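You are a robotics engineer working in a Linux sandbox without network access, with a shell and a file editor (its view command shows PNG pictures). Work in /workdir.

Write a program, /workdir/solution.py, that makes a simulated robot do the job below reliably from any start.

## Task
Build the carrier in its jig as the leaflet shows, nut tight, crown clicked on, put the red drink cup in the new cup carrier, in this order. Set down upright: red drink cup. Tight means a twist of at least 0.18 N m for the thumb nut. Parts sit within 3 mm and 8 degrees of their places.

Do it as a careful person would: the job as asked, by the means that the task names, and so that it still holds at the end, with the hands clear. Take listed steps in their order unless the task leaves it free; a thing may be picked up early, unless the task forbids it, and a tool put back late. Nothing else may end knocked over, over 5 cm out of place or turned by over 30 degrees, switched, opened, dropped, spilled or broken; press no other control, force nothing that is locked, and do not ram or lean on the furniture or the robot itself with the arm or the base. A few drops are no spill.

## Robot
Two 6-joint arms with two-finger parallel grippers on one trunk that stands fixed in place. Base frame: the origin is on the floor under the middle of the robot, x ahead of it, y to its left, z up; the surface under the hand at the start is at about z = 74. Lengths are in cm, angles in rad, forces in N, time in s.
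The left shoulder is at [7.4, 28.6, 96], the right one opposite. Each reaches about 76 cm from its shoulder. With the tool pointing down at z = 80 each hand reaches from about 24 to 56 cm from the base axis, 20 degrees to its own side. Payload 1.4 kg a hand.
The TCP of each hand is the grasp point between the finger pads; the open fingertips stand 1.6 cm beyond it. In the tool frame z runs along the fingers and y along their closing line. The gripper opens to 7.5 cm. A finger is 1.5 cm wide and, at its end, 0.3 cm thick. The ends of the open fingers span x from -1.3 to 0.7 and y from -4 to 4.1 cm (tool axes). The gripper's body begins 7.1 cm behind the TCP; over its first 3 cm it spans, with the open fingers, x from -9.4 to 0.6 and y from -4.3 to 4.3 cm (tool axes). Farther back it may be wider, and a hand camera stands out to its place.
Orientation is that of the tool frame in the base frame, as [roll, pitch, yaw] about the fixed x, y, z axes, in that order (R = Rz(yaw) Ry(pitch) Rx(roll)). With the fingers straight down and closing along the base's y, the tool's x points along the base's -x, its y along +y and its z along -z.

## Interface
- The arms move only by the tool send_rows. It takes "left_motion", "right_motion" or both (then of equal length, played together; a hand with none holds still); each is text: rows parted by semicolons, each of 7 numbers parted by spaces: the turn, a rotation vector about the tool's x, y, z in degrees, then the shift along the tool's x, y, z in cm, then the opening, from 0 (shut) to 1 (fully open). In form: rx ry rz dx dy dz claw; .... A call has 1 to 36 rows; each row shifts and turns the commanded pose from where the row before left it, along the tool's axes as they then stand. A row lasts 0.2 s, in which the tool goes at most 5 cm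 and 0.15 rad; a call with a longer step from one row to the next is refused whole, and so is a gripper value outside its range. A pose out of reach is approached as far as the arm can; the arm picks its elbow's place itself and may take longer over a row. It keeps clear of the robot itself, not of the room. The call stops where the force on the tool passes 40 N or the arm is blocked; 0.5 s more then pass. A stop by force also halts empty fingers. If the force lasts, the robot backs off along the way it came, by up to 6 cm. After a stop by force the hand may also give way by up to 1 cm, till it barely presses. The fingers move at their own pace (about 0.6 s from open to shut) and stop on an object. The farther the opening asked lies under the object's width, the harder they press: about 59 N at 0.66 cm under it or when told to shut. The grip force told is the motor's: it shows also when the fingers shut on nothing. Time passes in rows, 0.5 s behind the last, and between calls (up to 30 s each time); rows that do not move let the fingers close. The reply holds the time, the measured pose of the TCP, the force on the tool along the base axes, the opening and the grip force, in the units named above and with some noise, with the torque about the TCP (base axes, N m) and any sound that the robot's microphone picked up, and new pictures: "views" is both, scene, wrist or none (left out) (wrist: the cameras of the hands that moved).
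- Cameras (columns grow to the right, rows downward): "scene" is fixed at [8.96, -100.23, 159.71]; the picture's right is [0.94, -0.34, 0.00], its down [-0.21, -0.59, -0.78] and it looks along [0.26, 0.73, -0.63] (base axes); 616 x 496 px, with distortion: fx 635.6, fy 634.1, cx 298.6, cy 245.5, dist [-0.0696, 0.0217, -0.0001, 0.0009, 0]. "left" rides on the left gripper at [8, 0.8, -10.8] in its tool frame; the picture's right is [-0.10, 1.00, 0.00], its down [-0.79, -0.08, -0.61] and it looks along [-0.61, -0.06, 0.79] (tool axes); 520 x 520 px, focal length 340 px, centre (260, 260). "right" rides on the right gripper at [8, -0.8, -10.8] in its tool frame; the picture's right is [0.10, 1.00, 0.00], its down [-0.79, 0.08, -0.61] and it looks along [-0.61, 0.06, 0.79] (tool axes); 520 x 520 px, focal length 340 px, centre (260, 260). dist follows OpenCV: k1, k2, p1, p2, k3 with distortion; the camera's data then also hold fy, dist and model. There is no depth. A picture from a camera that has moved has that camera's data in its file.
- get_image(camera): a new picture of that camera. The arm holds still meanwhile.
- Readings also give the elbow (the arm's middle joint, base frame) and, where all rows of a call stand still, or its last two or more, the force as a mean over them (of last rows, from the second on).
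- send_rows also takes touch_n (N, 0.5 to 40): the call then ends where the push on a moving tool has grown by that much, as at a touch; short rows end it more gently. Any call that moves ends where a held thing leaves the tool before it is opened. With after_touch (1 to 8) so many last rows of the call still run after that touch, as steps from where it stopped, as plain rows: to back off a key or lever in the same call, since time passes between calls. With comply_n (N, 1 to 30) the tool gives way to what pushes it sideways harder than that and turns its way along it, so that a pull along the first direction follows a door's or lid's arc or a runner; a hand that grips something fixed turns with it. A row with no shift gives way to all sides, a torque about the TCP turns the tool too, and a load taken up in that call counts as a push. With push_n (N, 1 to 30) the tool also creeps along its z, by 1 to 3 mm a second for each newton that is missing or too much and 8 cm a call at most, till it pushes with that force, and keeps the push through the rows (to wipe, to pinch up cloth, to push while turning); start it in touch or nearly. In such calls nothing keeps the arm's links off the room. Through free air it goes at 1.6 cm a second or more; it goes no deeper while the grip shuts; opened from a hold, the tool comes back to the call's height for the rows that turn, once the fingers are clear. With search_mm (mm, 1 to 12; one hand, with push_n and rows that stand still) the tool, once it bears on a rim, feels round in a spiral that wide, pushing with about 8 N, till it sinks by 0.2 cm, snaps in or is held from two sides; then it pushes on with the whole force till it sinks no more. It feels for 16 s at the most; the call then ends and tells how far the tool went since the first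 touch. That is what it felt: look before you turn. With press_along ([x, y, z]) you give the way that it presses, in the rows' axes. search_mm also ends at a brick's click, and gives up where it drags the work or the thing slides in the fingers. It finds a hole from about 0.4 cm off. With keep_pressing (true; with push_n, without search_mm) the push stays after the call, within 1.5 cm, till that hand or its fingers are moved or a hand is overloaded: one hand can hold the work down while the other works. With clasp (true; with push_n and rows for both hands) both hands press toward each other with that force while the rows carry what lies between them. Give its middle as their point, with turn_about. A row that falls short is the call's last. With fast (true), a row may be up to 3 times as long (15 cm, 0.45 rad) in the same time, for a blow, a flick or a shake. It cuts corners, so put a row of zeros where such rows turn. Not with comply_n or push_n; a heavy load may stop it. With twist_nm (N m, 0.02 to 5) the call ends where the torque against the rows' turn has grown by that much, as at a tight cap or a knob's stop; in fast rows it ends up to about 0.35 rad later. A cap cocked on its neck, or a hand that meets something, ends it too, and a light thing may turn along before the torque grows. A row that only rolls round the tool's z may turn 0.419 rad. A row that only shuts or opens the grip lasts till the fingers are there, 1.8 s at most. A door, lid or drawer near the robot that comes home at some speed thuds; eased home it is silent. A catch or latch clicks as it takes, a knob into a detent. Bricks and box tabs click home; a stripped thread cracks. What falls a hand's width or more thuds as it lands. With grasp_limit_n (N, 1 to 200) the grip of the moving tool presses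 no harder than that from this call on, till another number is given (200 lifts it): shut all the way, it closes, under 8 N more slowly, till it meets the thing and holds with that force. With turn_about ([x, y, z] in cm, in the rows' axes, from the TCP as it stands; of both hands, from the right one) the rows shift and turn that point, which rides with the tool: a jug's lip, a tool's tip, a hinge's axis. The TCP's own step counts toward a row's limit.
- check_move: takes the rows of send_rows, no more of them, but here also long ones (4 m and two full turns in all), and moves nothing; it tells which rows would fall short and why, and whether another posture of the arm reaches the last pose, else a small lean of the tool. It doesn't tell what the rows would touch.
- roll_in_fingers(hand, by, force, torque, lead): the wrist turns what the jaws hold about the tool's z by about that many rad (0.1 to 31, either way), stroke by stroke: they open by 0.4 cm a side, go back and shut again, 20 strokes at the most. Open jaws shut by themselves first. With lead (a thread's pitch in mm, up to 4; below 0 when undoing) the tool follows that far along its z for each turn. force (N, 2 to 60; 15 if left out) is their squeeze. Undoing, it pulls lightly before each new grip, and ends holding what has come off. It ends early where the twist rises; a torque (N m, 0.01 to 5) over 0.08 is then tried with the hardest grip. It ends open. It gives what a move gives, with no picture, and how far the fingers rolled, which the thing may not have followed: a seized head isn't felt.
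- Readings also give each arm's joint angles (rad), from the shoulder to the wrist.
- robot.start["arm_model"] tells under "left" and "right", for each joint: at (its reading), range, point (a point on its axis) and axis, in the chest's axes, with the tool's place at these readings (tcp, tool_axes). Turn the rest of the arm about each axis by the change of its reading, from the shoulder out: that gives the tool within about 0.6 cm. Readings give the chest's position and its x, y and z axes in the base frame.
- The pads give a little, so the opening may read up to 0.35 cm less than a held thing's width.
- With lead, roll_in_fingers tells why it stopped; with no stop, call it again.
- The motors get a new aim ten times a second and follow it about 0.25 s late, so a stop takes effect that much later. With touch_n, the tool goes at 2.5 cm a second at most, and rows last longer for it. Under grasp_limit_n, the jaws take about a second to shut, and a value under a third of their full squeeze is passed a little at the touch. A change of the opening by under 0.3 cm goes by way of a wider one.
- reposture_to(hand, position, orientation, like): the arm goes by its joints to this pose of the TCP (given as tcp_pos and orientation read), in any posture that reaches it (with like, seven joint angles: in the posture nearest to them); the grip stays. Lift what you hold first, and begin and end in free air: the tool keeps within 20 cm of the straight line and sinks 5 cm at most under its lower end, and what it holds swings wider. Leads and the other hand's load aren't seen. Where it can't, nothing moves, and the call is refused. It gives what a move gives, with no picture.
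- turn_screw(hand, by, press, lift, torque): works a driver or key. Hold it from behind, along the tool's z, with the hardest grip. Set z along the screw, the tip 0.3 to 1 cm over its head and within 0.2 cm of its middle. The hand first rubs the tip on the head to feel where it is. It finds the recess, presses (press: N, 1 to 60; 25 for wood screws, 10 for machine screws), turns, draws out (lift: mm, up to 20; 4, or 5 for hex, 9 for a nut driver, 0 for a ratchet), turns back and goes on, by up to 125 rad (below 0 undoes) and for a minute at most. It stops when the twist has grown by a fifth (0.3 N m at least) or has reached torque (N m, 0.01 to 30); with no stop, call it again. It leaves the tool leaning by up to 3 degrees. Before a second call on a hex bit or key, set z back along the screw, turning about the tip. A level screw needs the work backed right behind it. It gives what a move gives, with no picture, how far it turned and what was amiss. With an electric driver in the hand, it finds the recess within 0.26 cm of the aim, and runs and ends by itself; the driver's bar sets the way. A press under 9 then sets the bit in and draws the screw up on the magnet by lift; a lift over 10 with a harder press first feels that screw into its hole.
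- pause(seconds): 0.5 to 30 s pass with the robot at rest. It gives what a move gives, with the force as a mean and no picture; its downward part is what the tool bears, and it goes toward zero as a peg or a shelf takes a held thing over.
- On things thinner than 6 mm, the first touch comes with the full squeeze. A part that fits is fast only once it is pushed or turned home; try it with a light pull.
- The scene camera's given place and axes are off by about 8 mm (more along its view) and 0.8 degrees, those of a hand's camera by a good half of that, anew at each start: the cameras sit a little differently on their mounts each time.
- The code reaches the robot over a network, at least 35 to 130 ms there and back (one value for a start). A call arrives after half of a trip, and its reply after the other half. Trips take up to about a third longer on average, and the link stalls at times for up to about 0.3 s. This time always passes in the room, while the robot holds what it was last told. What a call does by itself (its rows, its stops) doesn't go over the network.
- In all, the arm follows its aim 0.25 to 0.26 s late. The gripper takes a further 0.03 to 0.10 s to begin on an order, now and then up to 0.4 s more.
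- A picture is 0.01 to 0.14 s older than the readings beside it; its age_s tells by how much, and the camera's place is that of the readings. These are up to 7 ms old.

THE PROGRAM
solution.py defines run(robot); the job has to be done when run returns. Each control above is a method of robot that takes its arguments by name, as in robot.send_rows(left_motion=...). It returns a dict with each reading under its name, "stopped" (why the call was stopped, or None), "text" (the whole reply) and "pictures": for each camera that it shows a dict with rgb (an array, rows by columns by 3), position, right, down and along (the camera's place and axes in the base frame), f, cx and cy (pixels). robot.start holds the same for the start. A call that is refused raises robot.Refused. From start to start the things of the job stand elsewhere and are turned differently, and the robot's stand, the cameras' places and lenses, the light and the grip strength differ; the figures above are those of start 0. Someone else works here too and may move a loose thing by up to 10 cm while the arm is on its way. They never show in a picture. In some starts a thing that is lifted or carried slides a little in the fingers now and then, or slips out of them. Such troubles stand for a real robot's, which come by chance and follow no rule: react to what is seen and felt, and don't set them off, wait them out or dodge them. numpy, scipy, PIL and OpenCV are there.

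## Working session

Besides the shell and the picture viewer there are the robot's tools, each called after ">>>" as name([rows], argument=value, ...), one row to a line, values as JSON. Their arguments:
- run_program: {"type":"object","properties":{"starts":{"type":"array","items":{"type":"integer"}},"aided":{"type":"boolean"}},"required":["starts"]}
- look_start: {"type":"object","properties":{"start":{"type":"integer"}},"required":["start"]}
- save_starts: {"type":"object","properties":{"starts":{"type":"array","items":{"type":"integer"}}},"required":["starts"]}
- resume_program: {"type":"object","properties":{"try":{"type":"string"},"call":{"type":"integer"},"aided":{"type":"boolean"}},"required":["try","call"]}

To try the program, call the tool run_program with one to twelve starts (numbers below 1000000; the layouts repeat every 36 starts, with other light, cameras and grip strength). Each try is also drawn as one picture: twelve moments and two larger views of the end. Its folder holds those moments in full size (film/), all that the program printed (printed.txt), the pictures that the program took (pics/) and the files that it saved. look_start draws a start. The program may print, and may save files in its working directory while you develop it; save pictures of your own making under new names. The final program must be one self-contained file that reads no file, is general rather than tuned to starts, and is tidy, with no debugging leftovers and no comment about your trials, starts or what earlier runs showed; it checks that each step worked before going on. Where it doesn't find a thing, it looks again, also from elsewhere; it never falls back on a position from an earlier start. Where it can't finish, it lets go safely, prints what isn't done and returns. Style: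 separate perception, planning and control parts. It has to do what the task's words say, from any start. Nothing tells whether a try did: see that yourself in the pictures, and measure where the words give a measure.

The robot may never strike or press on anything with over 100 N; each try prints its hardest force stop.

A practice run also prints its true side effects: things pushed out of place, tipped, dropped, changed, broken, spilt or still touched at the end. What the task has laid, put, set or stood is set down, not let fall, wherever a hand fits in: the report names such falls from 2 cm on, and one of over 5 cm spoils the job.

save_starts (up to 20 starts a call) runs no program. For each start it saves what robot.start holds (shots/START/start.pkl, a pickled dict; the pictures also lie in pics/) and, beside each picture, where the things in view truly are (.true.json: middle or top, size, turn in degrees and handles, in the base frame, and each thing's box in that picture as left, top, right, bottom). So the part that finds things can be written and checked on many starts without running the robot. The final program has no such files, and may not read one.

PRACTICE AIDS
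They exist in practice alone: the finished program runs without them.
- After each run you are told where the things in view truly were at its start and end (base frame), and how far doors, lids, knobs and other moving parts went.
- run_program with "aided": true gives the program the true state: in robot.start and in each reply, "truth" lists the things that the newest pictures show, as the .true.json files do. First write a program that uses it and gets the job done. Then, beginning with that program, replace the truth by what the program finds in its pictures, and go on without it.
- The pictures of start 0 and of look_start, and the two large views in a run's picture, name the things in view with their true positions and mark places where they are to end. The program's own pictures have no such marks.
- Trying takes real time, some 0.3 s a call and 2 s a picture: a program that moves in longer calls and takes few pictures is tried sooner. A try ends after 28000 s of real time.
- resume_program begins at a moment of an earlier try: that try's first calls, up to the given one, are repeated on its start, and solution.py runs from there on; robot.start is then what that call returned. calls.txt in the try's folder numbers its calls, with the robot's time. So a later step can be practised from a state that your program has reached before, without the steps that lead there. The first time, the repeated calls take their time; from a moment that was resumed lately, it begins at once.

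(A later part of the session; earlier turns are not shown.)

>>> run_program(starts=[124,126,127,128,130,134,135,137,139,143,136,142], aided=false)

```text
start 124: the program ran to its end; ended at 1422 s after 839 calls; force stops 0; side effects: none; picture: runs/038_start124/film.png
truly, at the start (base frame, cm): carrier jig middle [49.5, -5.0, 74.8], turned -90.0 degrees; carrier sole middle [60.3, 29.0, 77.7], turned -94.0 degrees; ballast weight middle [48.0, 29.3, 75.7], turned -94.0 degrees; sensor magnet middle [34.2, 14.1, 75.0], turned -178.0 degrees; sensor magnet middle [39.6, 32.5, 75.0], turned 62.0 degrees; carrier shell middle [59.9, 15.2, 77.2], turned -94.0 degrees; washer middle [43.9, -21.0, 76.2], turned -103.0 degrees; thumb nut middle [33.0, -17.4, 74.8], turned -69.0 degrees; carrier crown middle [63.4, -31.1, 76.6], turned -17.0 degrees; red drink cup middle [47.9, -51.3, 78.1], turned -48.0 degrees; new cup carrier top [63.5, -31.1, 77.4], turned -17.0 degrees; crown parts board middle [49.9, -26.0, 75.0], turned -103.0 degrees; sole parts board middle [55.1, 22.3, 74.6], turned -94.0 degrees
truly, at the end (base frame, cm): carrier jig middle [49.5, -5.0, 74.8], turned -90.0 degrees; carrier sole middle [50.3, -5.0, 77.7], turned -92.0 degrees; carrier shell middle [49.5, -5.0, 77.6], turned -120.0 degrees; carrier crown middle [49.5, -5.0, 80.0], turned -29.0 degrees; red drink cup middle [49.4, -4.7, 85.0], turned 7.0 degrees; new cup carrier top [49.5, -5.0, 80.8], turned -29.0 degrees; crown parts board middle [49.9, -26.0, 75.0], turned -103.0 degrees

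start 126: the program ran to its end; ended at 1248 s after 725 calls; force stops 0; side effects: none; picture: runs/038_start126/film.png
truly, at the start (base frame, cm): carrier jig middle [49.5, -5.0, 74.8], turned -90.0 degrees; carrier sole middle [55.0, 25.2, 77.7], turned -86.0 degrees; ballast weight middle [42.8, 23.8, 75.7], turned -86.0 degrees; sensor magnet middle [37.2, -3.0, 75.0], turned 160.0 degrees; sensor magnet middle [32.6, 14.5, 75.0], turned -16.0 degrees; carrier shell middle [56.5, 11.5, 77.2], turned -86.0 degrees; washer middle [39.9, -18.4, 76.2], turned -94.0 degrees; thumb nut middle [31.5, -25.1, 74.8], turned 153.0 degrees; carrier crown middle [58.9, -29.6, 76.8], turned 94.0 degrees; red drink cup middle [41.8, -44.2, 78.1], turned -9.0 degrees; new cup carrier top [59.1, -29.6, 77.6], turned 94.0 degrees; crown parts board middle [46.7, -22.4, 75.0], turned -94.0 degrees; sole parts board middle [50.8, 17.9, 74.6], turned -86.0 degrees
truly, at the end (base frame, cm): carrier jig middle [49.5, -5.0, 74.8], turned -90.0 degrees; carrier sole middle [50.2, -5.0, 77.7], turned -92.0 degrees; carrier shell middle [49.5, -4.9, 77.6], turned -101.0 degrees; washer middle [49.5, -4.9, 78.4], turned -89.0 degrees; thumb nut middle [49.5, -4.9, 79.4], turned 20.0 degrees; carrier crown middle [49.5, -4.9, 80.0], turned 145.0 degrees; red drink cup middle [49.6, -5.0, 85.0], turned 22.0 degrees; new cup carrier top [49.5, -4.9, 80.8], turned 145.0 degrees; crown parts board middle [46.7, -22.4, 75.0], turned -94.0 degrees; sole parts board middle [50.8, 17.9, 74.6], turned -86.0 degrees; carrier leaflet middle [79.9, 0.1, 87.3], turned -98.0 degrees

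start 127: the program ran to its end; ended at 1290 s after 748 calls; force stops 0; side effects: none; picture: runs/038_start127/film.png
truly, at the start (base frame, cm): carrier jig middle [44.5, 15.0, 74.8], turned -90.0 degrees; carrier sole middle [51.0, 49.2, 77.7], turned -75.0 degrees; ballast weight middle [39.2, 45.5, 75.7], turned -75.0 degrees; sensor magnet middle [30.7, 17.8, 75.0], turned 100.0 degrees; sensor magnet middle [29.7, 11.5, 75.0], turned 37.0 degrees; carrier shell middle [54.9, 36.0, 77.2], turned -75.0 degrees; washer middle [33.4, -1.4, 76.2], turned -92.0 degrees; thumb nut middle [35.7, -17.9, 74.8], turned -53.0 degrees; carrier crown middle [55.5, -4.8, 76.5], turned -126.0 degrees; red drink cup middle [49.4, -20.4, 78.1], turned -160.0 degrees; new cup carrier top [55.6, -4.8, 77.3], turned -126.0 degrees; crown parts board middle [40.2, -5.2, 75.0], turned -92.0 degrees; sole parts board middle [48.2, 41.2, 74.6], turned -75.0 degrees
truly, at the end (base frame, cm): carrier jig middle [44.5, 15.0, 74.8], turned -90.0 degrees; carrier sole middle [45.4, 15.0, 77.7], turned -91.0 degrees; carrier shell middle [44.6, 15.0, 77.6], turned -125.0 degrees; carrier crown middle [44.6, 15.0, 80.0], turned -85.0 degrees; red drink cup middle [44.5, 14.8, 85.0], turned -102.0 degrees; new cup carrier top [44.6, 15.0, 80.8], turned -85.0 degrees; crown parts board middle [40.2, -5.2, 75.0], turned -92.0 degrees; sole parts board middle [48.2, 41.2, 74.6], turned -75.0 degrees

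start 128: the program ran to its end; ended at 1250 s after 762 calls; force stops 0; side effects: none; picture: runs/038_start128/film.png
truly, at the start (base frame, cm): carrier jig middle [39.5, 0.0, 74.8], turned -90.0 degrees; carrier sole middle [46.6, 36.5, 77.7], turned -79.0 degrees; ballast weight middle [34.6, 33.6, 75.7], turned -79.0 degrees; sensor magnet middle [30.1, 10.2, 75.0], turned 95.0 degrees; sensor magnet middle [24.6, 2.7, 75.0], turned 177.0 degrees; carrier shell middle [49.7, 23.0, 77.2], turned -79.0 degrees; washer middle [37.5, -13.9, 76.2], turned -91.0 degrees; thumb nut middle [24.3, -4.9, 74.8], turned 122.0 degrees; carrier crown middle [26.4, -32.7, 75.8], turned 170.0 degrees; red drink cup middle [40.6, -44.4, 78.1], turned 15.0 degrees; new cup carrier top [26.4, -32.7, 76.6], turned 170.0 degrees; sole parts board middle [43.2, 28.7, 74.6], turned -79.0 degrees; crown parts board middle [44.5, -17.5, 75.0], turned -91.0 degrees
truly, at the end (base frame, cm): carrier jig middle [39.5, 0.0, 74.8], turned -90.0 degrees; carrier sole middle [40.3, 0.0, 77.7], turned -92.0 degrees; carrier shell middle [39.6, 0.1, 77.6], turned -101.0 degrees; washer middle [39.6, 0.1, 78.4], turned -81.0 degrees; thumb nut middle [39.5, 0.1, 79.4], turned 128.0 degrees; carrier crown middle [39.6, 0.1, 80.0], turned -83.0 degrees; red drink cup middle [39.5, 0.1, 85.0], turned 99.0 degrees; new cup carrier top [39.6, 0.1, 80.8], turned -83.0 degrees; crown parts board middle [44.5, -17.5, 75.0], turned -91.0 degrees; sole parts board middle [43.2, 28.7, 74.6], turned -79.0 degrees

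start 130: the program ran to its end; ended at 1259 s after 771 calls; force stops 0; side effects: none; picture: runs/038_start130/film.png
truly, at the start (base frame, cm): carrier jig middle [49.5, 15.0, 74.8], turned -90.0 degrees; carrier sole middle [53.3, 49.4, 77.7], turned -99.0 degrees; ballast weight middle [41.1, 50.8, 75.7], turned -99.0 degrees; sensor magnet middle [32.9, 19.8, 75.0], turned -177.0 degrees; sensor magnet middle [32.8, 9.0, 75.0], turned -65.0 degrees; carrier shell middle [51.5, 35.7, 77.2], turned -99.0 degrees; washer middle [41.5, -0.5, 76.2], turned -83.0 degrees; thumb nut middle [35.3, 14.5, 74.8], turned -98.0 degrees; carrier crown middle [60.7, -1.9, 77.0], turned -15.0 degrees; red drink cup middle [43.3, -23.9, 78.1], turned -150.0 degrees; new cup carrier top [60.7, -1.9, 77.8], turned -15.0 degrees; sole parts board middle [47.5, 43.2, 74.6], turned -99.0 degrees; crown parts board middle [48.8, -3.2, 75.0], turned -83.0 degrees
truly, at the end (base frame, cm): carrier jig middle [49.5, 15.0, 74.8], turned -90.0 degrees; carrier shell middle [49.5, 15.0, 77.6], turned -131.0 degrees; carrier crown middle [49.5, 15.0, 80.0], turned -58.0 degrees; red drink cup middle [49.5, 15.1, 85.0], turned -121.0 degrees; crown parts board middle [48.8, -3.2, 75.0], turned -83.0 degrees; sole parts board middle [47.5, 43.2, 74.6], turned -99.0 degrees; carrier leaflet middle [80.5, 8.7, 87.3], turned -95.0 degrees

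start 134: the program ran to its end; ended at 1523 s after 926 calls; force stops 0; side effects: none; picture: runs/038_start134/film.png
truly, at the start (base frame, cm): carrier jig middle [54.5, -5.0, 74.8], turned -90.0 degrees; carrier sole middle [60.6, 29.4, 77.7], turned -100.0 degrees; ballast weight middle [48.4, 31.1, 75.7], turned -100.0 degrees; sensor magnet middle [39.1, 0.7, 75.0], turned -75.0 degrees; sensor magnet middle [37.9, 28.8, 75.0], turned 86.0 degrees; carrier shell middle [58.5, 15.7, 77.2], turned -100.0 degrees; washer middle [46.5, -20.7, 76.2], turned -114.0 degrees; thumb nut middle [49.4, -46.5, 74.8], turned 110.0 degrees; carrier crown middle [40.3, -35.9, 75.8], turned 79.0 degrees; red drink cup middle [59.9, -47.0, 78.1], turned 11.0 degrees; new cup carrier top [40.3, -35.9, 76.6], turned 79.0 degrees; crown parts board middle [51.5, -26.7, 75.0], turned -114.0 degrees; sole parts board middle [54.6, 23.4, 74.6], turned -100.0 degrees
truly, at the end (base frame, cm): carrier jig middle [54.5, -5.0, 74.8], turned -90.0 degrees; carrier sole middle [55.3, -5.0, 77.7], turned -92.0 degrees; carrier shell middle [54.5, -5.0, 77.6], turned 177.0 degrees; carrier crown middle [54.5, -5.0, 80.0], turned 92.0 degrees; red drink cup middle [54.4, -5.0, 85.0], turned 49.0 degrees; new cup carrier top [54.5, -5.0, 80.8], turned 92.0 degrees; crown parts board middle [51.5, -26.7, 75.0], turned -114.0 degrees; sole parts board middle [54.6, 23.3, 74.6], turned -101.0 degrees

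start 135: the program ran to its end; ended at 2339 s after 1305 calls; force stops 0; side effects: spilled 170 ml or g; something was spilt; picture: runs/038_start135/film.png
truly, at the start (base frame, cm): carrier jig middle [44.5, 5.0, 74.8], turned -90.0 degrees; carrier sole middle [51.1, 39.4, 77.7], turned -79.0 degrees; ballast weight middle [39.2, 36.5, 75.7], turned -79.0 degrees; sensor magnet middle [30.5, 41.8, 75.0], turned -179.0 degrees; sensor magnet middle [26.9, 16.0, 75.0], turned 62.0 degrees; carrier shell middle [54.2, 25.9, 77.2], turned -79.0 degrees; washer middle [41.8, -8.8, 76.2], turned -98.0 degrees; thumb nut middle [25.1, -6.5, 74.8], turned -150.0 degrees; carrier crown middle [59.2, -25.2, 76.6], turned -30.0 degrees; red drink cup middle [42.2, -30.1, 78.1], turned 5.0 degrees; new cup carrier top [59.3, -25.3, 77.4], turned -30.0 degrees; sole parts board middle [47.8, 31.6, 74.6], turned -79.0 degrees; crown parts board middle [48.2, -13.3, 75.0], turned -98.0 degrees
truly, at the end (base frame, cm): carrier jig middle [44.5, 5.0, 74.8], turned -90.0 degrees; carrier sole middle [45.4, 5.0, 77.7], turned -91.0 degrees; carrier shell middle [44.6, 5.0, 77.6], turned 60.0 degrees; carrier crown middle [44.6, 5.0, 80.0], turned -1.0 degrees; new cup carrier top [44.6, 5.0, 80.8], turned -1.0 degrees; sole parts board middle [47.8, 31.6, 74.6], turned -79.0 degrees
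Not done: cup (the cup is nowhere to be seen).

start 137: the program ran to its end; ended at 1139 s after 696 calls; force stops 0; side effects: none; picture: runs/038_start137/film.png
truly, at the start (base frame, cm): carrier jig middle [44.5, 10.0, 74.8], turned -90.0 degrees; carrier sole middle [48.4, 42.5, 77.7], turned -80.0 degrees; ballast weight middle [36.4, 39.8, 75.7], turned -80.0 degrees; sensor magnet middle [31.2, 9.1, 75.0], turned 141.0 degrees; sensor magnet middle [27.3, 7.4, 75.0], turned 38.0 degrees; carrier shell middle [51.2, 29.0, 77.2], turned -80.0 degrees; washer middle [39.8, -3.5, 76.2], turned -95.0 degrees; thumb nut middle [47.3, -6.8, 76.0], turned 48.0 degrees; carrier crown middle [51.3, -23.4, 75.8], turned -123.0 degrees; red drink cup middle [36.6, -32.2, 78.1], turned -180.0 degrees; new cup carrier top [51.3, -23.4, 76.6], turned -123.0 degrees; crown parts board middle [46.4, -7.5, 75.0], turned -95.0 degrees; sole parts board middle [44.9, 34.7, 74.6], turned -80.0 degrees
truly, at the end (base frame, cm): carrier jig middle [44.5, 10.0, 74.8], turned -90.0 degrees; carrier sole middle [45.3, 10.0, 77.7], turned -92.0 degrees; carrier shell middle [44.6, 10.1, 77.6], turned -111.0 degrees; carrier crown middle [44.6, 10.1, 80.0], turned -58.0 degrees; red drink cup middle [44.3, 10.3, 85.0], turned -95.0 degrees; new cup carrier top [44.6, 10.1, 80.8], turned -58.0 degrees; crown parts board middle [46.4, -7.5, 75.0], turned -95.0 degrees; sole parts board middle [44.9, 34.7, 74.6], turned -80.0 degrees

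start 139: the program ran to its end; ended at 1359 s after 790 calls; force stops 0; side effects: none; picture: runs/038_start139/film.png
truly, at the start (base frame, cm): carrier jig middle [54.5, 5.0, 74.8], turned -90.0 degrees; carrier sole middle [61.3, 38.1, 77.7], turned -80.0 degrees; ballast weight middle [49.3, 35.5, 75.7], turned -80.0 degrees; sensor magnet middle [37.7, 21.6, 75.0], turned 169.0 degrees; sensor magnet middle [40.8, 27.4, 75.0], turned 180.0 degrees; carrier shell middle [64.1, 24.6, 77.2], turned -80.0 degrees; washer middle [46.0, -10.5, 76.2], turned -88.0 degrees; thumb nut middle [38.3, -15.1, 74.8], turned 29.0 degrees; carrier crown middle [63.5, -12.1, 77.0], turned 112.0 degrees; red drink cup middle [41.3, -29.8, 78.1], turned 80.0 degrees; new cup carrier top [63.5, -12.1, 77.8], turned 112.0 degrees; crown parts board middle [53.1, -13.7, 75.0], turned -88.0 degrees; sole parts board middle [57.8, 30.4, 74.6], turned -80.0 degrees
truly, at the end (base frame, cm): carrier jig middle [54.5, 5.0, 74.8], turned -90.0 degrees; carrier sole middle [55.4, 5.0, 77.7], turned -91.0 degrees; carrier shell middle [54.7, 5.0, 77.6], turned -52.0 degrees; carrier crown middle [54.7, 5.0, 80.0], turned 132.0 degrees; red drink cup middle [54.6, 4.9, 85.0], turned 149.0 degrees; new cup carrier top [54.7, 5.0, 80.8], turned 132.0 degrees; crown parts board middle [53.1, -13.7, 75.0], turned -88.0 degrees; sole parts board middle [57.8, 30.4, 74.6], turned -80.0 degrees; carrier leaflet middle [84.6, 15.5, 87.3], turned -92.0 degrees

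start 143: the program ran to its end; ended at 1411 s after 847 calls; force stops 0; side effects: none; picture: runs/038_start143/film.png
truly, at the start (base frame, cm): carrier jig middle [49.5, -5.0, 74.8], turned -90.0 degrees; carrier sole middle [51.3, 26.1, 77.7], turned -84.0 degrees; ballast weight middle [39.1, 24.4, 75.7], turned -84.0 degrees; sensor magnet middle [30.6, 7.9, 75.0], turned 138.0 degrees; sensor magnet middle [36.7, -9.4, 75.0], turned 81.0 degrees; carrier shell middle [53.0, 12.4, 77.2], turned -84.0 degrees; washer middle [40.4, -19.9, 76.2], turned -91.0 degrees; thumb nut middle [56.8, -34.8, 74.8], turned 80.0 degrees; carrier crown middle [58.0, -23.1, 77.0], turned 42.0 degrees; red drink cup middle [44.1, -46.1, 78.1], turned 172.0 degrees; new cup carrier top [58.0, -23.1, 77.8], turned 42.0 degrees; crown parts board middle [47.4, -23.5, 75.0], turned -91.0 degrees; sole parts board middle [47.2, 18.7, 74.6], turned -84.0 degrees
truly, at the end (base frame, cm): carrier jig middle [49.5, -5.0, 74.8], turned -90.0 degrees; carrier sole middle [50.2, -5.0, 77.7], turned -92.0 degrees; carrier shell middle [49.4, -5.0, 77.6], turned -126.0 degrees; washer middle [49.4, -4.9, 78.4], turned -80.0 degrees; thumb nut middle [49.5, -5.0, 79.4], turned 99.0 degrees; carrier crown middle [49.4, -5.0, 80.0], turned 62.0 degrees; red drink cup middle [49.4, -4.9, 85.0], turned -116.0 degrees; new cup carrier top [49.4, -5.0, 80.8], turned 62.0 degrees; crown parts board middle [47.4, -23.5, 75.0], turned -91.0 degrees; sole parts board middle [47.2, 18.7, 74.6], turned -84.0 degrees

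start 136: the program ran to its end; ended at 1175 s after 705 calls; force stops 0; side effects: none; picture: runs/038_start136/film.png
truly, at the start (base frame, cm): carrier jig middle [44.5, 5.0, 74.8], turned -90.0 degrees; carrier sole middle [47.9, 39.7, 77.7], turned -78.0 degrees; ballast weight middle [36.0, 36.6, 75.7], turned -78.0 degrees; sensor magnet middle [27.2, 36.1, 75.0], turned 111.0 degrees; sensor magnet middle [28.3, 4.6, 75.0], turned 156.0 degrees; carrier shell middle [51.3, 26.3, 77.2], turned -78.0 degrees; washer middle [37.5, -9.6, 76.2], turned -85.0 degrees; thumb nut middle [27.2, -17.0, 74.8], turned 156.0 degrees; carrier crown middle [52.5, -14.6, 77.0], turned 33.0 degrees; red drink cup middle [41.1, -29.4, 78.1], turned -131.0 degrees; new cup carrier top [52.5, -14.6, 77.8], turned 33.0 degrees; crown parts board middle [44.8, -12.5, 75.0], turned -85.0 degrees; sole parts board middle [44.7, 31.9, 74.6], turned -78.0 degrees
truly, at the end (base frame, cm): carrier jig middle [44.5, 5.0, 74.8], turned -90.0 degrees; carrier shell middle [44.5, 5.1, 77.6], turned -111.0 degrees; carrier crown middle [44.5, 5.1, 80.0], turned 50.0 degrees; red drink cup middle [44.7, 5.1, 85.0], turned -114.0 degrees; new cup carrier top [44.5, 5.1, 80.8], turned 50.0 degrees; crown parts board middle [44.8, -12.5, 75.0], turned -85.0 degrees; sole parts board middle [44.7, 31.9, 74.6], turned -78.0 degrees; carrier leaflet middle [75.3, 7.0, 87.3], turned -88.0 degrees

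start 142: the program ran to its end; ended at 1209 s after 720 calls; force stops 0; side effects: none; picture: runs/038_start142/film.png
truly, at the start (base frame, cm): carrier jig middle [49.5, 5.0, 74.8], turned -90.0 degrees; carrier sole middle [55.8, 40.5, 77.7], turned -77.0 degrees; ballast weight middle [43.9, 37.3, 75.7], turned -77.0 degrees; sensor magnet middle [34.0, 12.6, 75.0], turned -106.0 degrees; sensor magnet middle [33.1, 23.9, 75.0], turned -118.0 degrees; carrier shell middle [59.3, 27.2, 77.2], turned -77.0 degrees; washer middle [37.2, -13.1, 76.2], turned -75.0 degrees; thumb nut middle [43.3, -29.2, 74.8], turned 0.0 degrees; carrier crown middle [58.4, -13.3, 76.7], turned 44.0 degrees; red drink cup middle [55.7, -32.4, 78.1], turned -120.0 degrees; new cup carrier top [58.6, -13.3, 77.5], turned 44.0 degrees; crown parts board middle [44.8, -14.8, 75.0], turned -75.0 degrees; sole parts board middle [52.7, 32.6, 74.6], turned -77.0 degrees
truly, at the end (base frame, cm): carrier jig middle [49.5, 5.0, 74.8], turned -90.0 degrees; carrier sole middle [50.3, 5.0, 77.7], turned -92.0 degrees; carrier shell middle [49.5, 5.0, 77.6], turned -84.0 degrees; carrier crown middle [49.5, 5.0, 80.0], turned 47.0 degrees; red drink cup middle [49.5, 5.0, 85.0], turned -69.0 degrees; new cup carrier top [49.5, 5.0, 80.8], turned 47.0 degrees; crown parts board middle [44.8, -14.8, 75.0], turned -75.0 degrees; sole parts board middle [52.7, 32.6, 74.6], turned -77.0 degrees
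```

View /workdir/runs/038_start135/film.png

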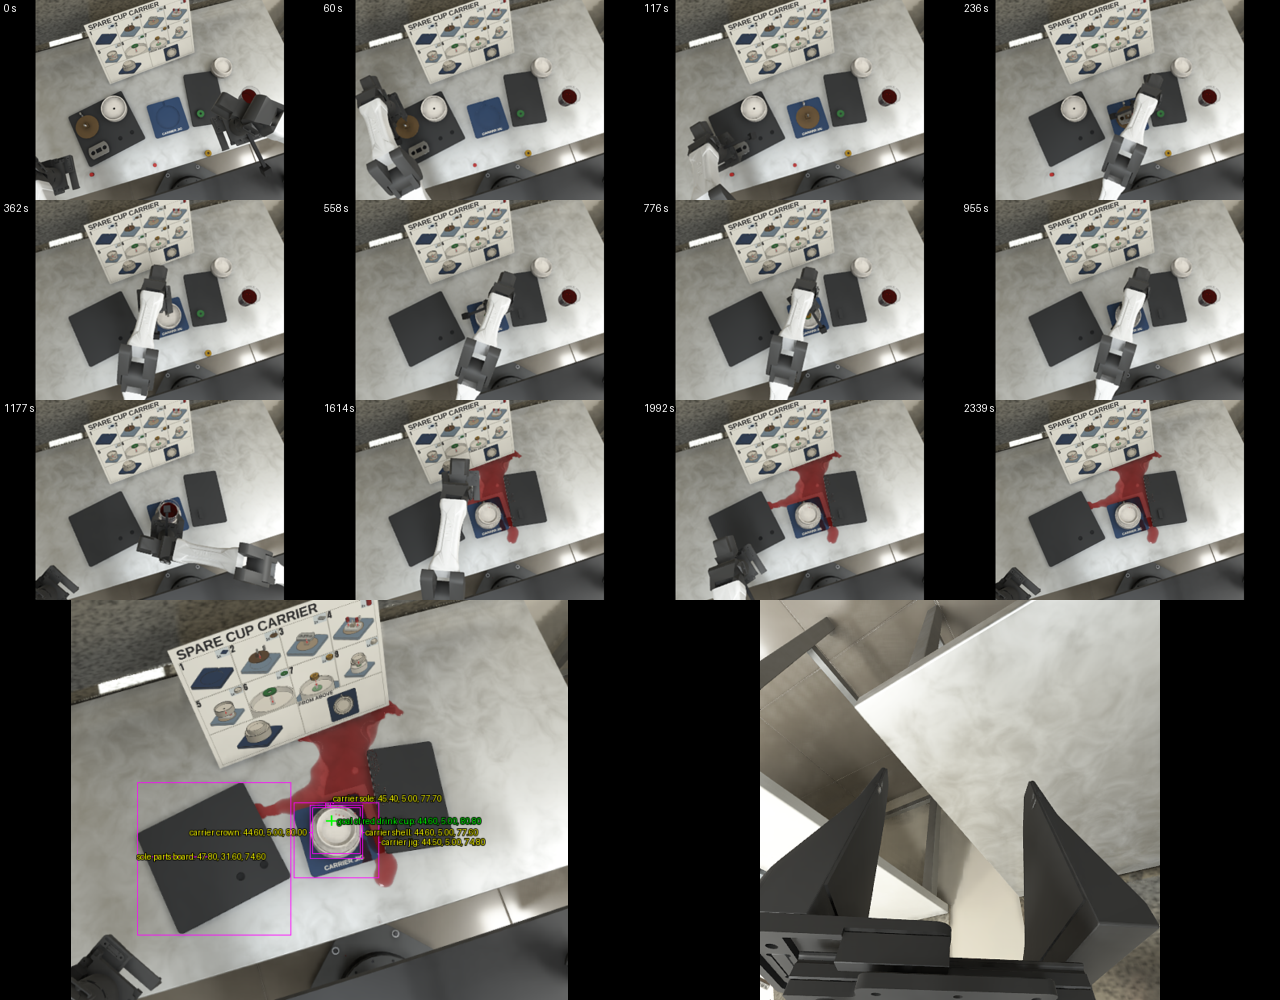

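```bash
cd /workdir; cp solution.py dev/final_038.py; ls runs/038_start135; ls runs/038_start135/pics | grep png | tr '\n' ' ' | tail -c 2500; echo; grep -n -v "send_rows$" runs/038_start135/calls.txt | tail -40
```

```text
calls.txt
film
film.png
pics
printed.txt
solution.py
eft.png 194_left.png 196_left.png 203_left.png 205_left.png 209_left.png 213_left.png 215_left.png 217_left.png 225_left.png 227_left.png 229_left.png 231_left.png 233_left.png 236_left.png 242_left.png 244_left.png 248_left.png 252_right.png 254_right.png 256_right.png 263_right.png 265_right.png 267_right.png 269_right.png 271_right.png 288_right.png 290_right.png 297_right.png 299_right.png 305_right.png 307_right.png 312_right.png 316_left.png 318_left.png 320_left.png 327_left.png 329_left.png 337_left.png 339_left.png 342_left.png 344_left.png 351_left.png 353_left.png 355_left.png 358_left.png 364_left.png 366_left.png 370_left.png 372_left.png 374_left.png 381_left.png 387_left.png 395_left.png 401_left.png 411_left.png 418_left.png 427_left.png 435_left.png 442_left.png 448_left.png 454_left.png 463_left.png 471_left.png 480_left.png 487_left.png 494_left.png 514_left.png 533_left.png 552_left.png 572_left.png 591_left.png 610_left.png 635_left.png 643_left.png 645_left.png 649_right.png 651_right.png 653_right.png 665_right.png 667_right.png 669_right.png 671_right.png 674_right.png 676_right.png 692_right.png 693_right.png 695_right.png 696_right.png 700_right.png 703_left.png 710_left.png 714_right.png 716_right.png 718_right.png 724_right.png 726_right.png 728_right.png 731_right.png 732_right.png 734_right.png 736_right.png 748_right.png 750_right.png 756_right.png 758_right.png 764_right.png 766_right.png 782_right.png 784_right.png 791_right.png 793_right.png 804_right.png 806_right.png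 812_right.png 814_right.png 820_right.png 822_right.png 828_right.png 830_right.png 842_right.png 844_right.png 850_right.png 852_right.png 858_right.png 863_right.png 866_right.png 868_right.png 870_right.png 872_right.png 874_right.png 878_left.png 880_left.png 882_left.png 884_left.png 886_left.png 888_left.png 890_left.png 892_left.png 894_left.png 896_left.png 898_left.png 900_left.png 903_right.png 905_right.png 907_right.png 909_right.png 911_right.png 914_right.png 916_right.png 918_right.png 922_right.png 924_right.png 927_left.png 930_left.png 932_left.png 934_left.png 936_left.png 938_left.png 940_left.png 942_left.png 944_left.png 946_left.png 948_left.png 950_left.png 954_right.png 957_right.png 959_right.png 961_right.png 963_right.png 965_right.png 967_right.png 969_right.png 973_right.png 976_left.png 978_left.png 980_left.png 982_left.png 984_left.png 986_left.png 988_left.png 990_left.png 992_left.png 994_left.png 997_left.png 999_left.png 
1:1 0.8 s reposture_to
3:3 5.0 s reposture_to
95:95 180.1 s reposture_to
178:178 307.9 s reposture_to
273:273 454.8 s reposture_to
294:294 492.8 s reposture_to
591:591 1015.1 s reposture_to
655:655 1128.6 s reposture_to
804:804 1352.2 s reposture_to
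866:866 1485.5 s reposture_to
892:892 1533.8 s reposture_to
958:958 1663.1 s reposture_to
990:990 1724.0 s reposture_to
1055:1055 1850.2 s reposture_to
1065:1065 1873.9 s reposture_to
1137:1137 2019.4 s reposture_to
1161:1161 2069.4 s reposture_to
1205:1205 2152.7 s reposture_to
1235:1235 2210.2 s reposture_to
1292:1292 2313.0 s reposture_to
```

```bash
cd /workdir && cat > dev/mp.py <<'E'
import sys,glob,cv2,numpy as np,os
run,a,b=sys.argv[1],int(sys.argv[2]),int(sys.argv[3]); size=int(sys.argv[4]) if len(sys.argv)>4 else 260; cols=1560//size
fs=sorted((int(os.path.basename(f).split('_')[0]),f) for f in glob.glob(f'/workdir/runs/{run}/pics/*.png'))
ims=[]
for n,f in fs:
    if a<=n<=b:
        im=cv2.resize(cv2.imread(f),(size,size),interpolation=cv2.INTER_AREA); cv2.putText(im,str(n),(5,22),0,0.7,(0,255,255),2); ims.append(im)
while len(ims)%cols: ims.append(np.zeros_like(ims[0]))
cv2.imwrite('/workdir/dev/m1.png',np.vstack([np.hstack(ims[i:i+cols]) for i in range(0,len(ims),cols)]))
E
python3 dev/mp.py 038_start135 674 870; sed -n '690,760p' runs/038_start135/calls.txt | awk '{printf "%s:%s ",$1,$2}'; cat runs/038_start135/pics/716_right.json | head -c 600
```

```text
690:1190.1 691:1192.4 692:1193.2 693:1194.8 694:1196.0 695:1197.2 696:1198.4 697:1200.4 698:1201.2 699:1203.7 700:1204.5 701:1206.1 702:1207.3 703:1208.5 704:1209.7 705:1211.7 706:1212.5 707:1215.0 708:1215.8 709:1217.4 710:1218.8 711:1220.0 712:1221.2 713:1222.4 714:1223.7 715:1224.9 716:1226.1 717:1227.3 718:1228.7 719:1230.0 720:1231.2 721:1232.4 722:1233.6 723:1235.6 724:1236.4 725:1238.7 726:1239.5 727:1241.1 728:1242.3 729:1243.5 730:1244.7 731:1246.5 732:1247.3 733:1249.9 734:1250.7 735:1252.2 736:1253.4 737:1254.6 738:1255.8 739:1257.3 740:1258.5 741:1259.7 742:1260.9 743:1262.1 744:1264.3 745:1265.2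 746:1267.8 747:1268.6 748:1270.4 749:1271.6 750:1272.8 751:1274.0 752:1276.0 753:1276.8 754:1279.1 755:1279.9 756:1281.5 757:1282.7 758:1283.9 759:1285.1 760:1287.1 {"position": [43.52, -23.08, 99.59], "right": [-0.9916, 0.1166, 0.0561], "down": [0.1103, 0.9883, -0.1052], "along": [-0.0676, -0.0981, -0.9929], "f": 340.0, "cx": 260.0, "cy": 260.0, "age_s": 0.029}
```

View /workdir/dev/m1.png

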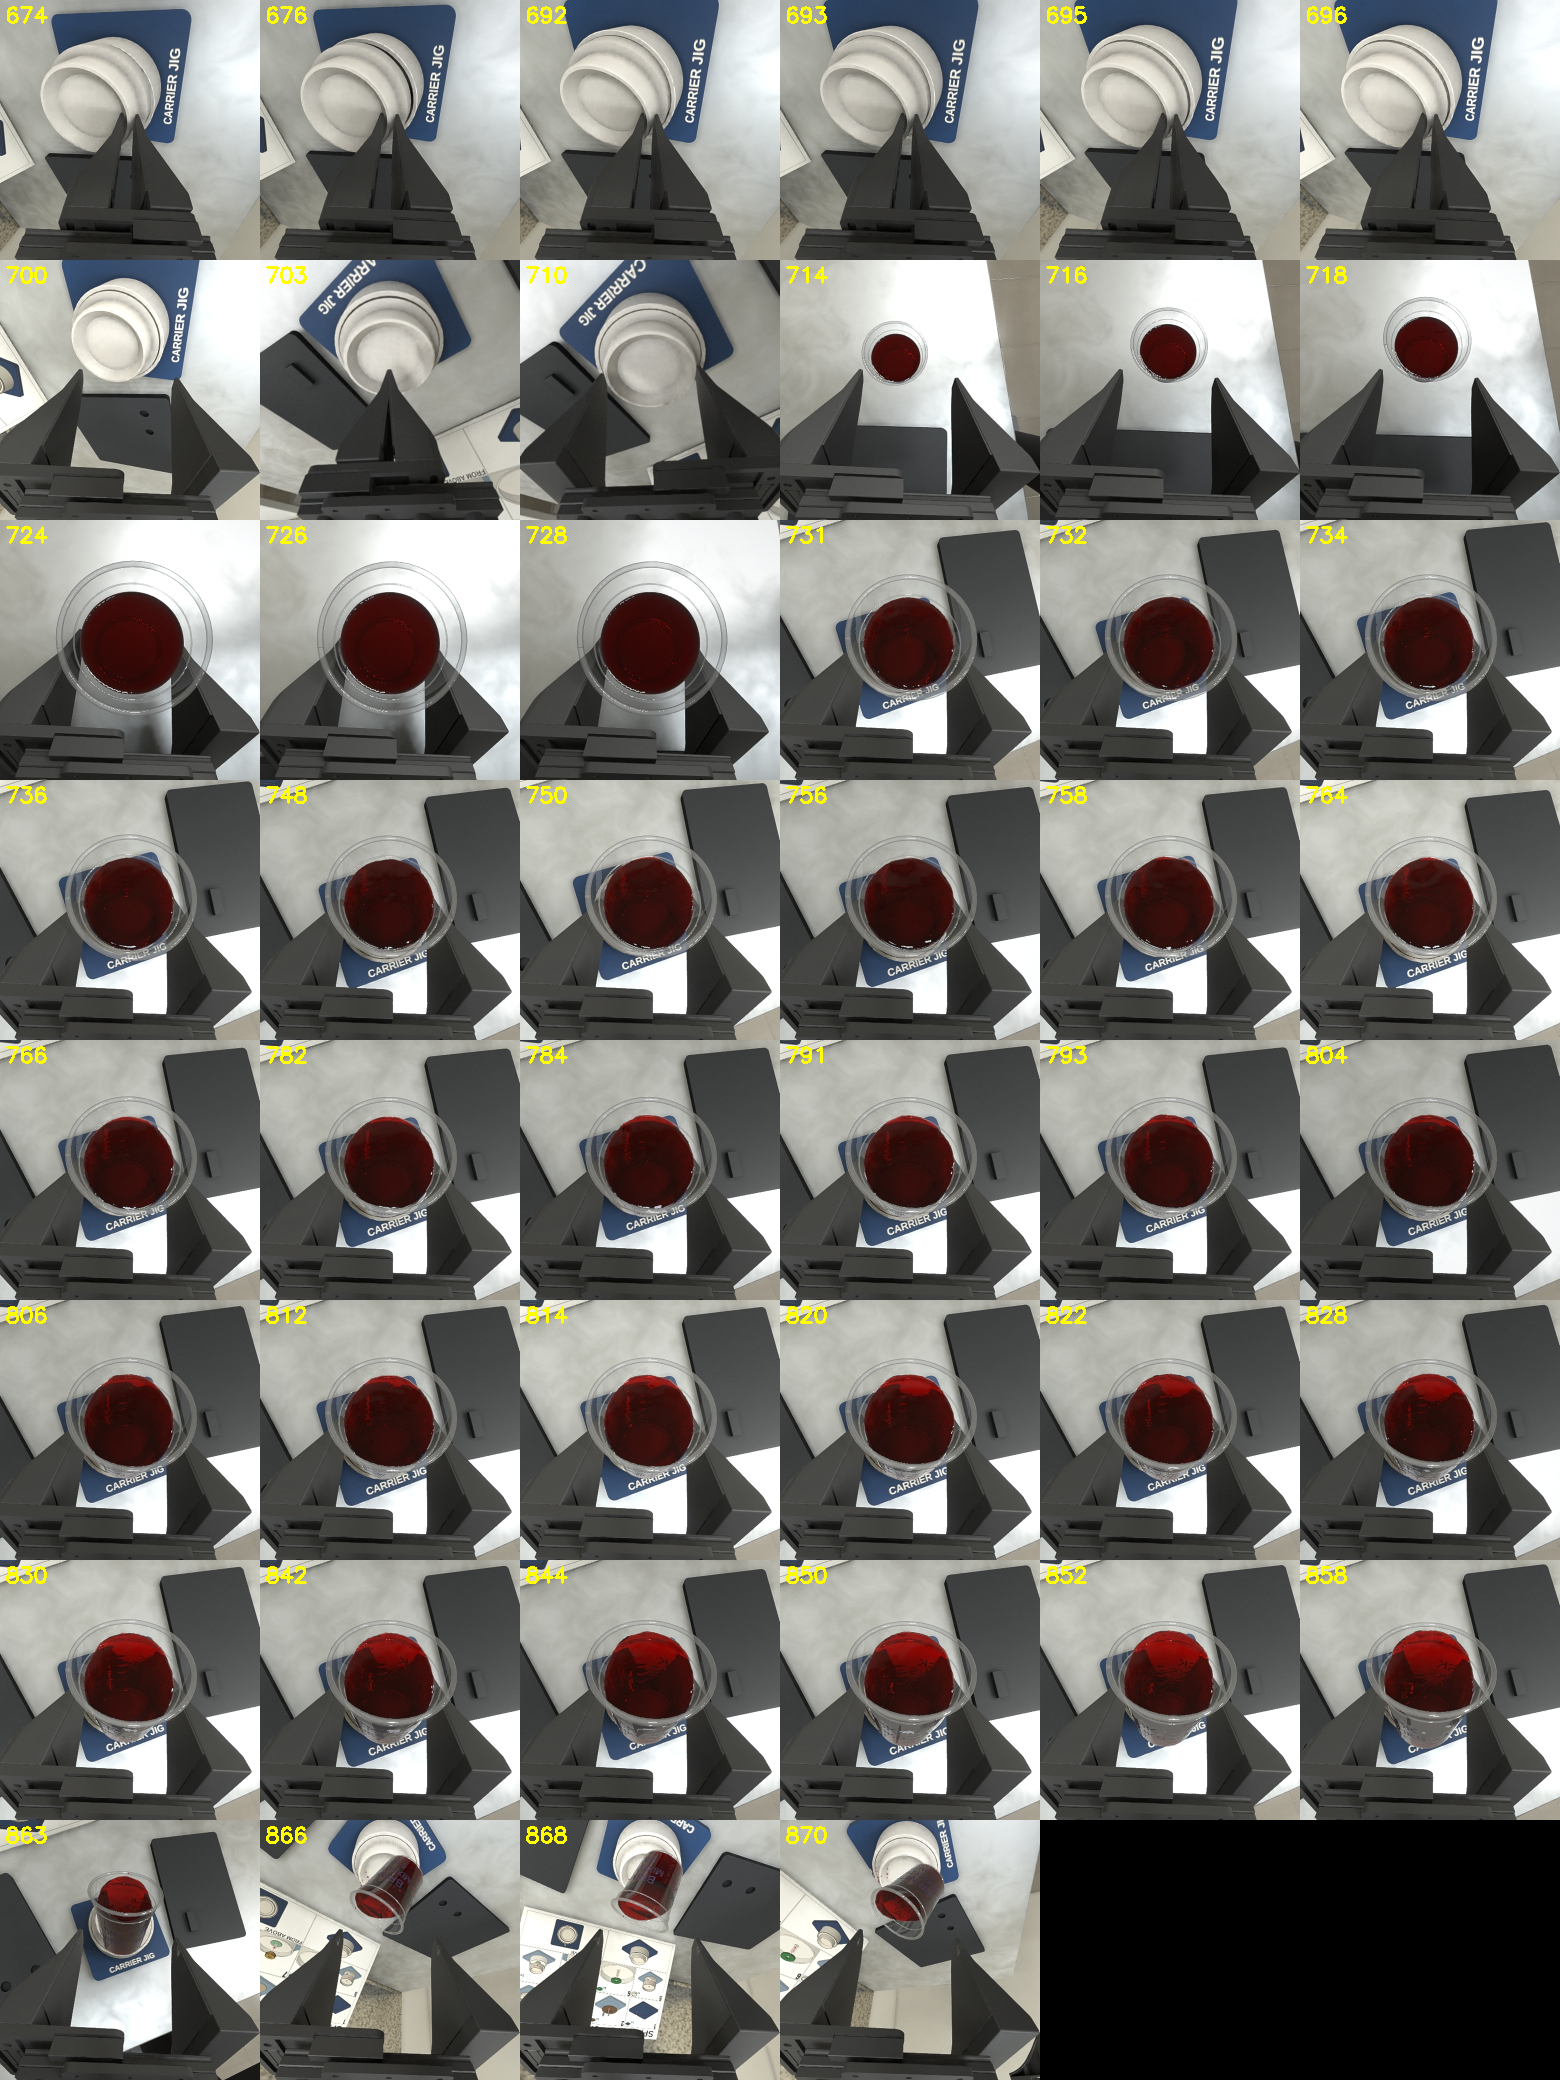

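```bash
cd /workdir && ls dev/SAVE; ls runs/035_start87/ov | tail -22 | tr '\n' ' '; python3 - <<'E'
import cv2,numpy as np
fs=['038_start135/pics/728_right.png','038_start135/pics/734_right.png','038_start135/pics/804_right.png']
import glob,os
for r in ('035_start87','035_start76','035_start82'):
    g=sorted(glob.glob(f'/workdir/runs/{r}/pics/*_right.png'),key=lambda f:int(os.path.basename(f).split('_')[0])); fs.append(g[-5 if r=='035_start87' else -4][14:])
print(fs)
ims=[cv2.imread('/workdir/runs/'+f)[50:450,60:460] for f in fs]
ims=[cv2.resize(i,(520,520),interpolation=cv2.INTER_CUBIC) for i in ims]
cv2.imwrite('/workdir/dev/m1.png',np.vstack([np.hstack(ims[:3]),np.hstack(ims[3:])]))
E
```

```text
dev/SAVE
0848.jpg 0848.pkl 0859.jpg 0859.pkl 0861.jpg 0861.pkl 0863.jpg 0863.pkl 0866.jpg 0866.pkl 0868.jpg 0868.pkl 0870.jpg 0870.pkl 0876.jpg 0876.pkl 0880.jpg 0880.pkl 0883.jpg 0883.pkl 0885.jpg 0885.pkl ['038_start135/pics/728_right.png', '038_start135/pics/734_right.png', '038_start135/pics/804_right.png', '035_start87/pics/933_right.png', '035_start76/pics/843_right.png', '035_start82/pics/826_right.png']
```

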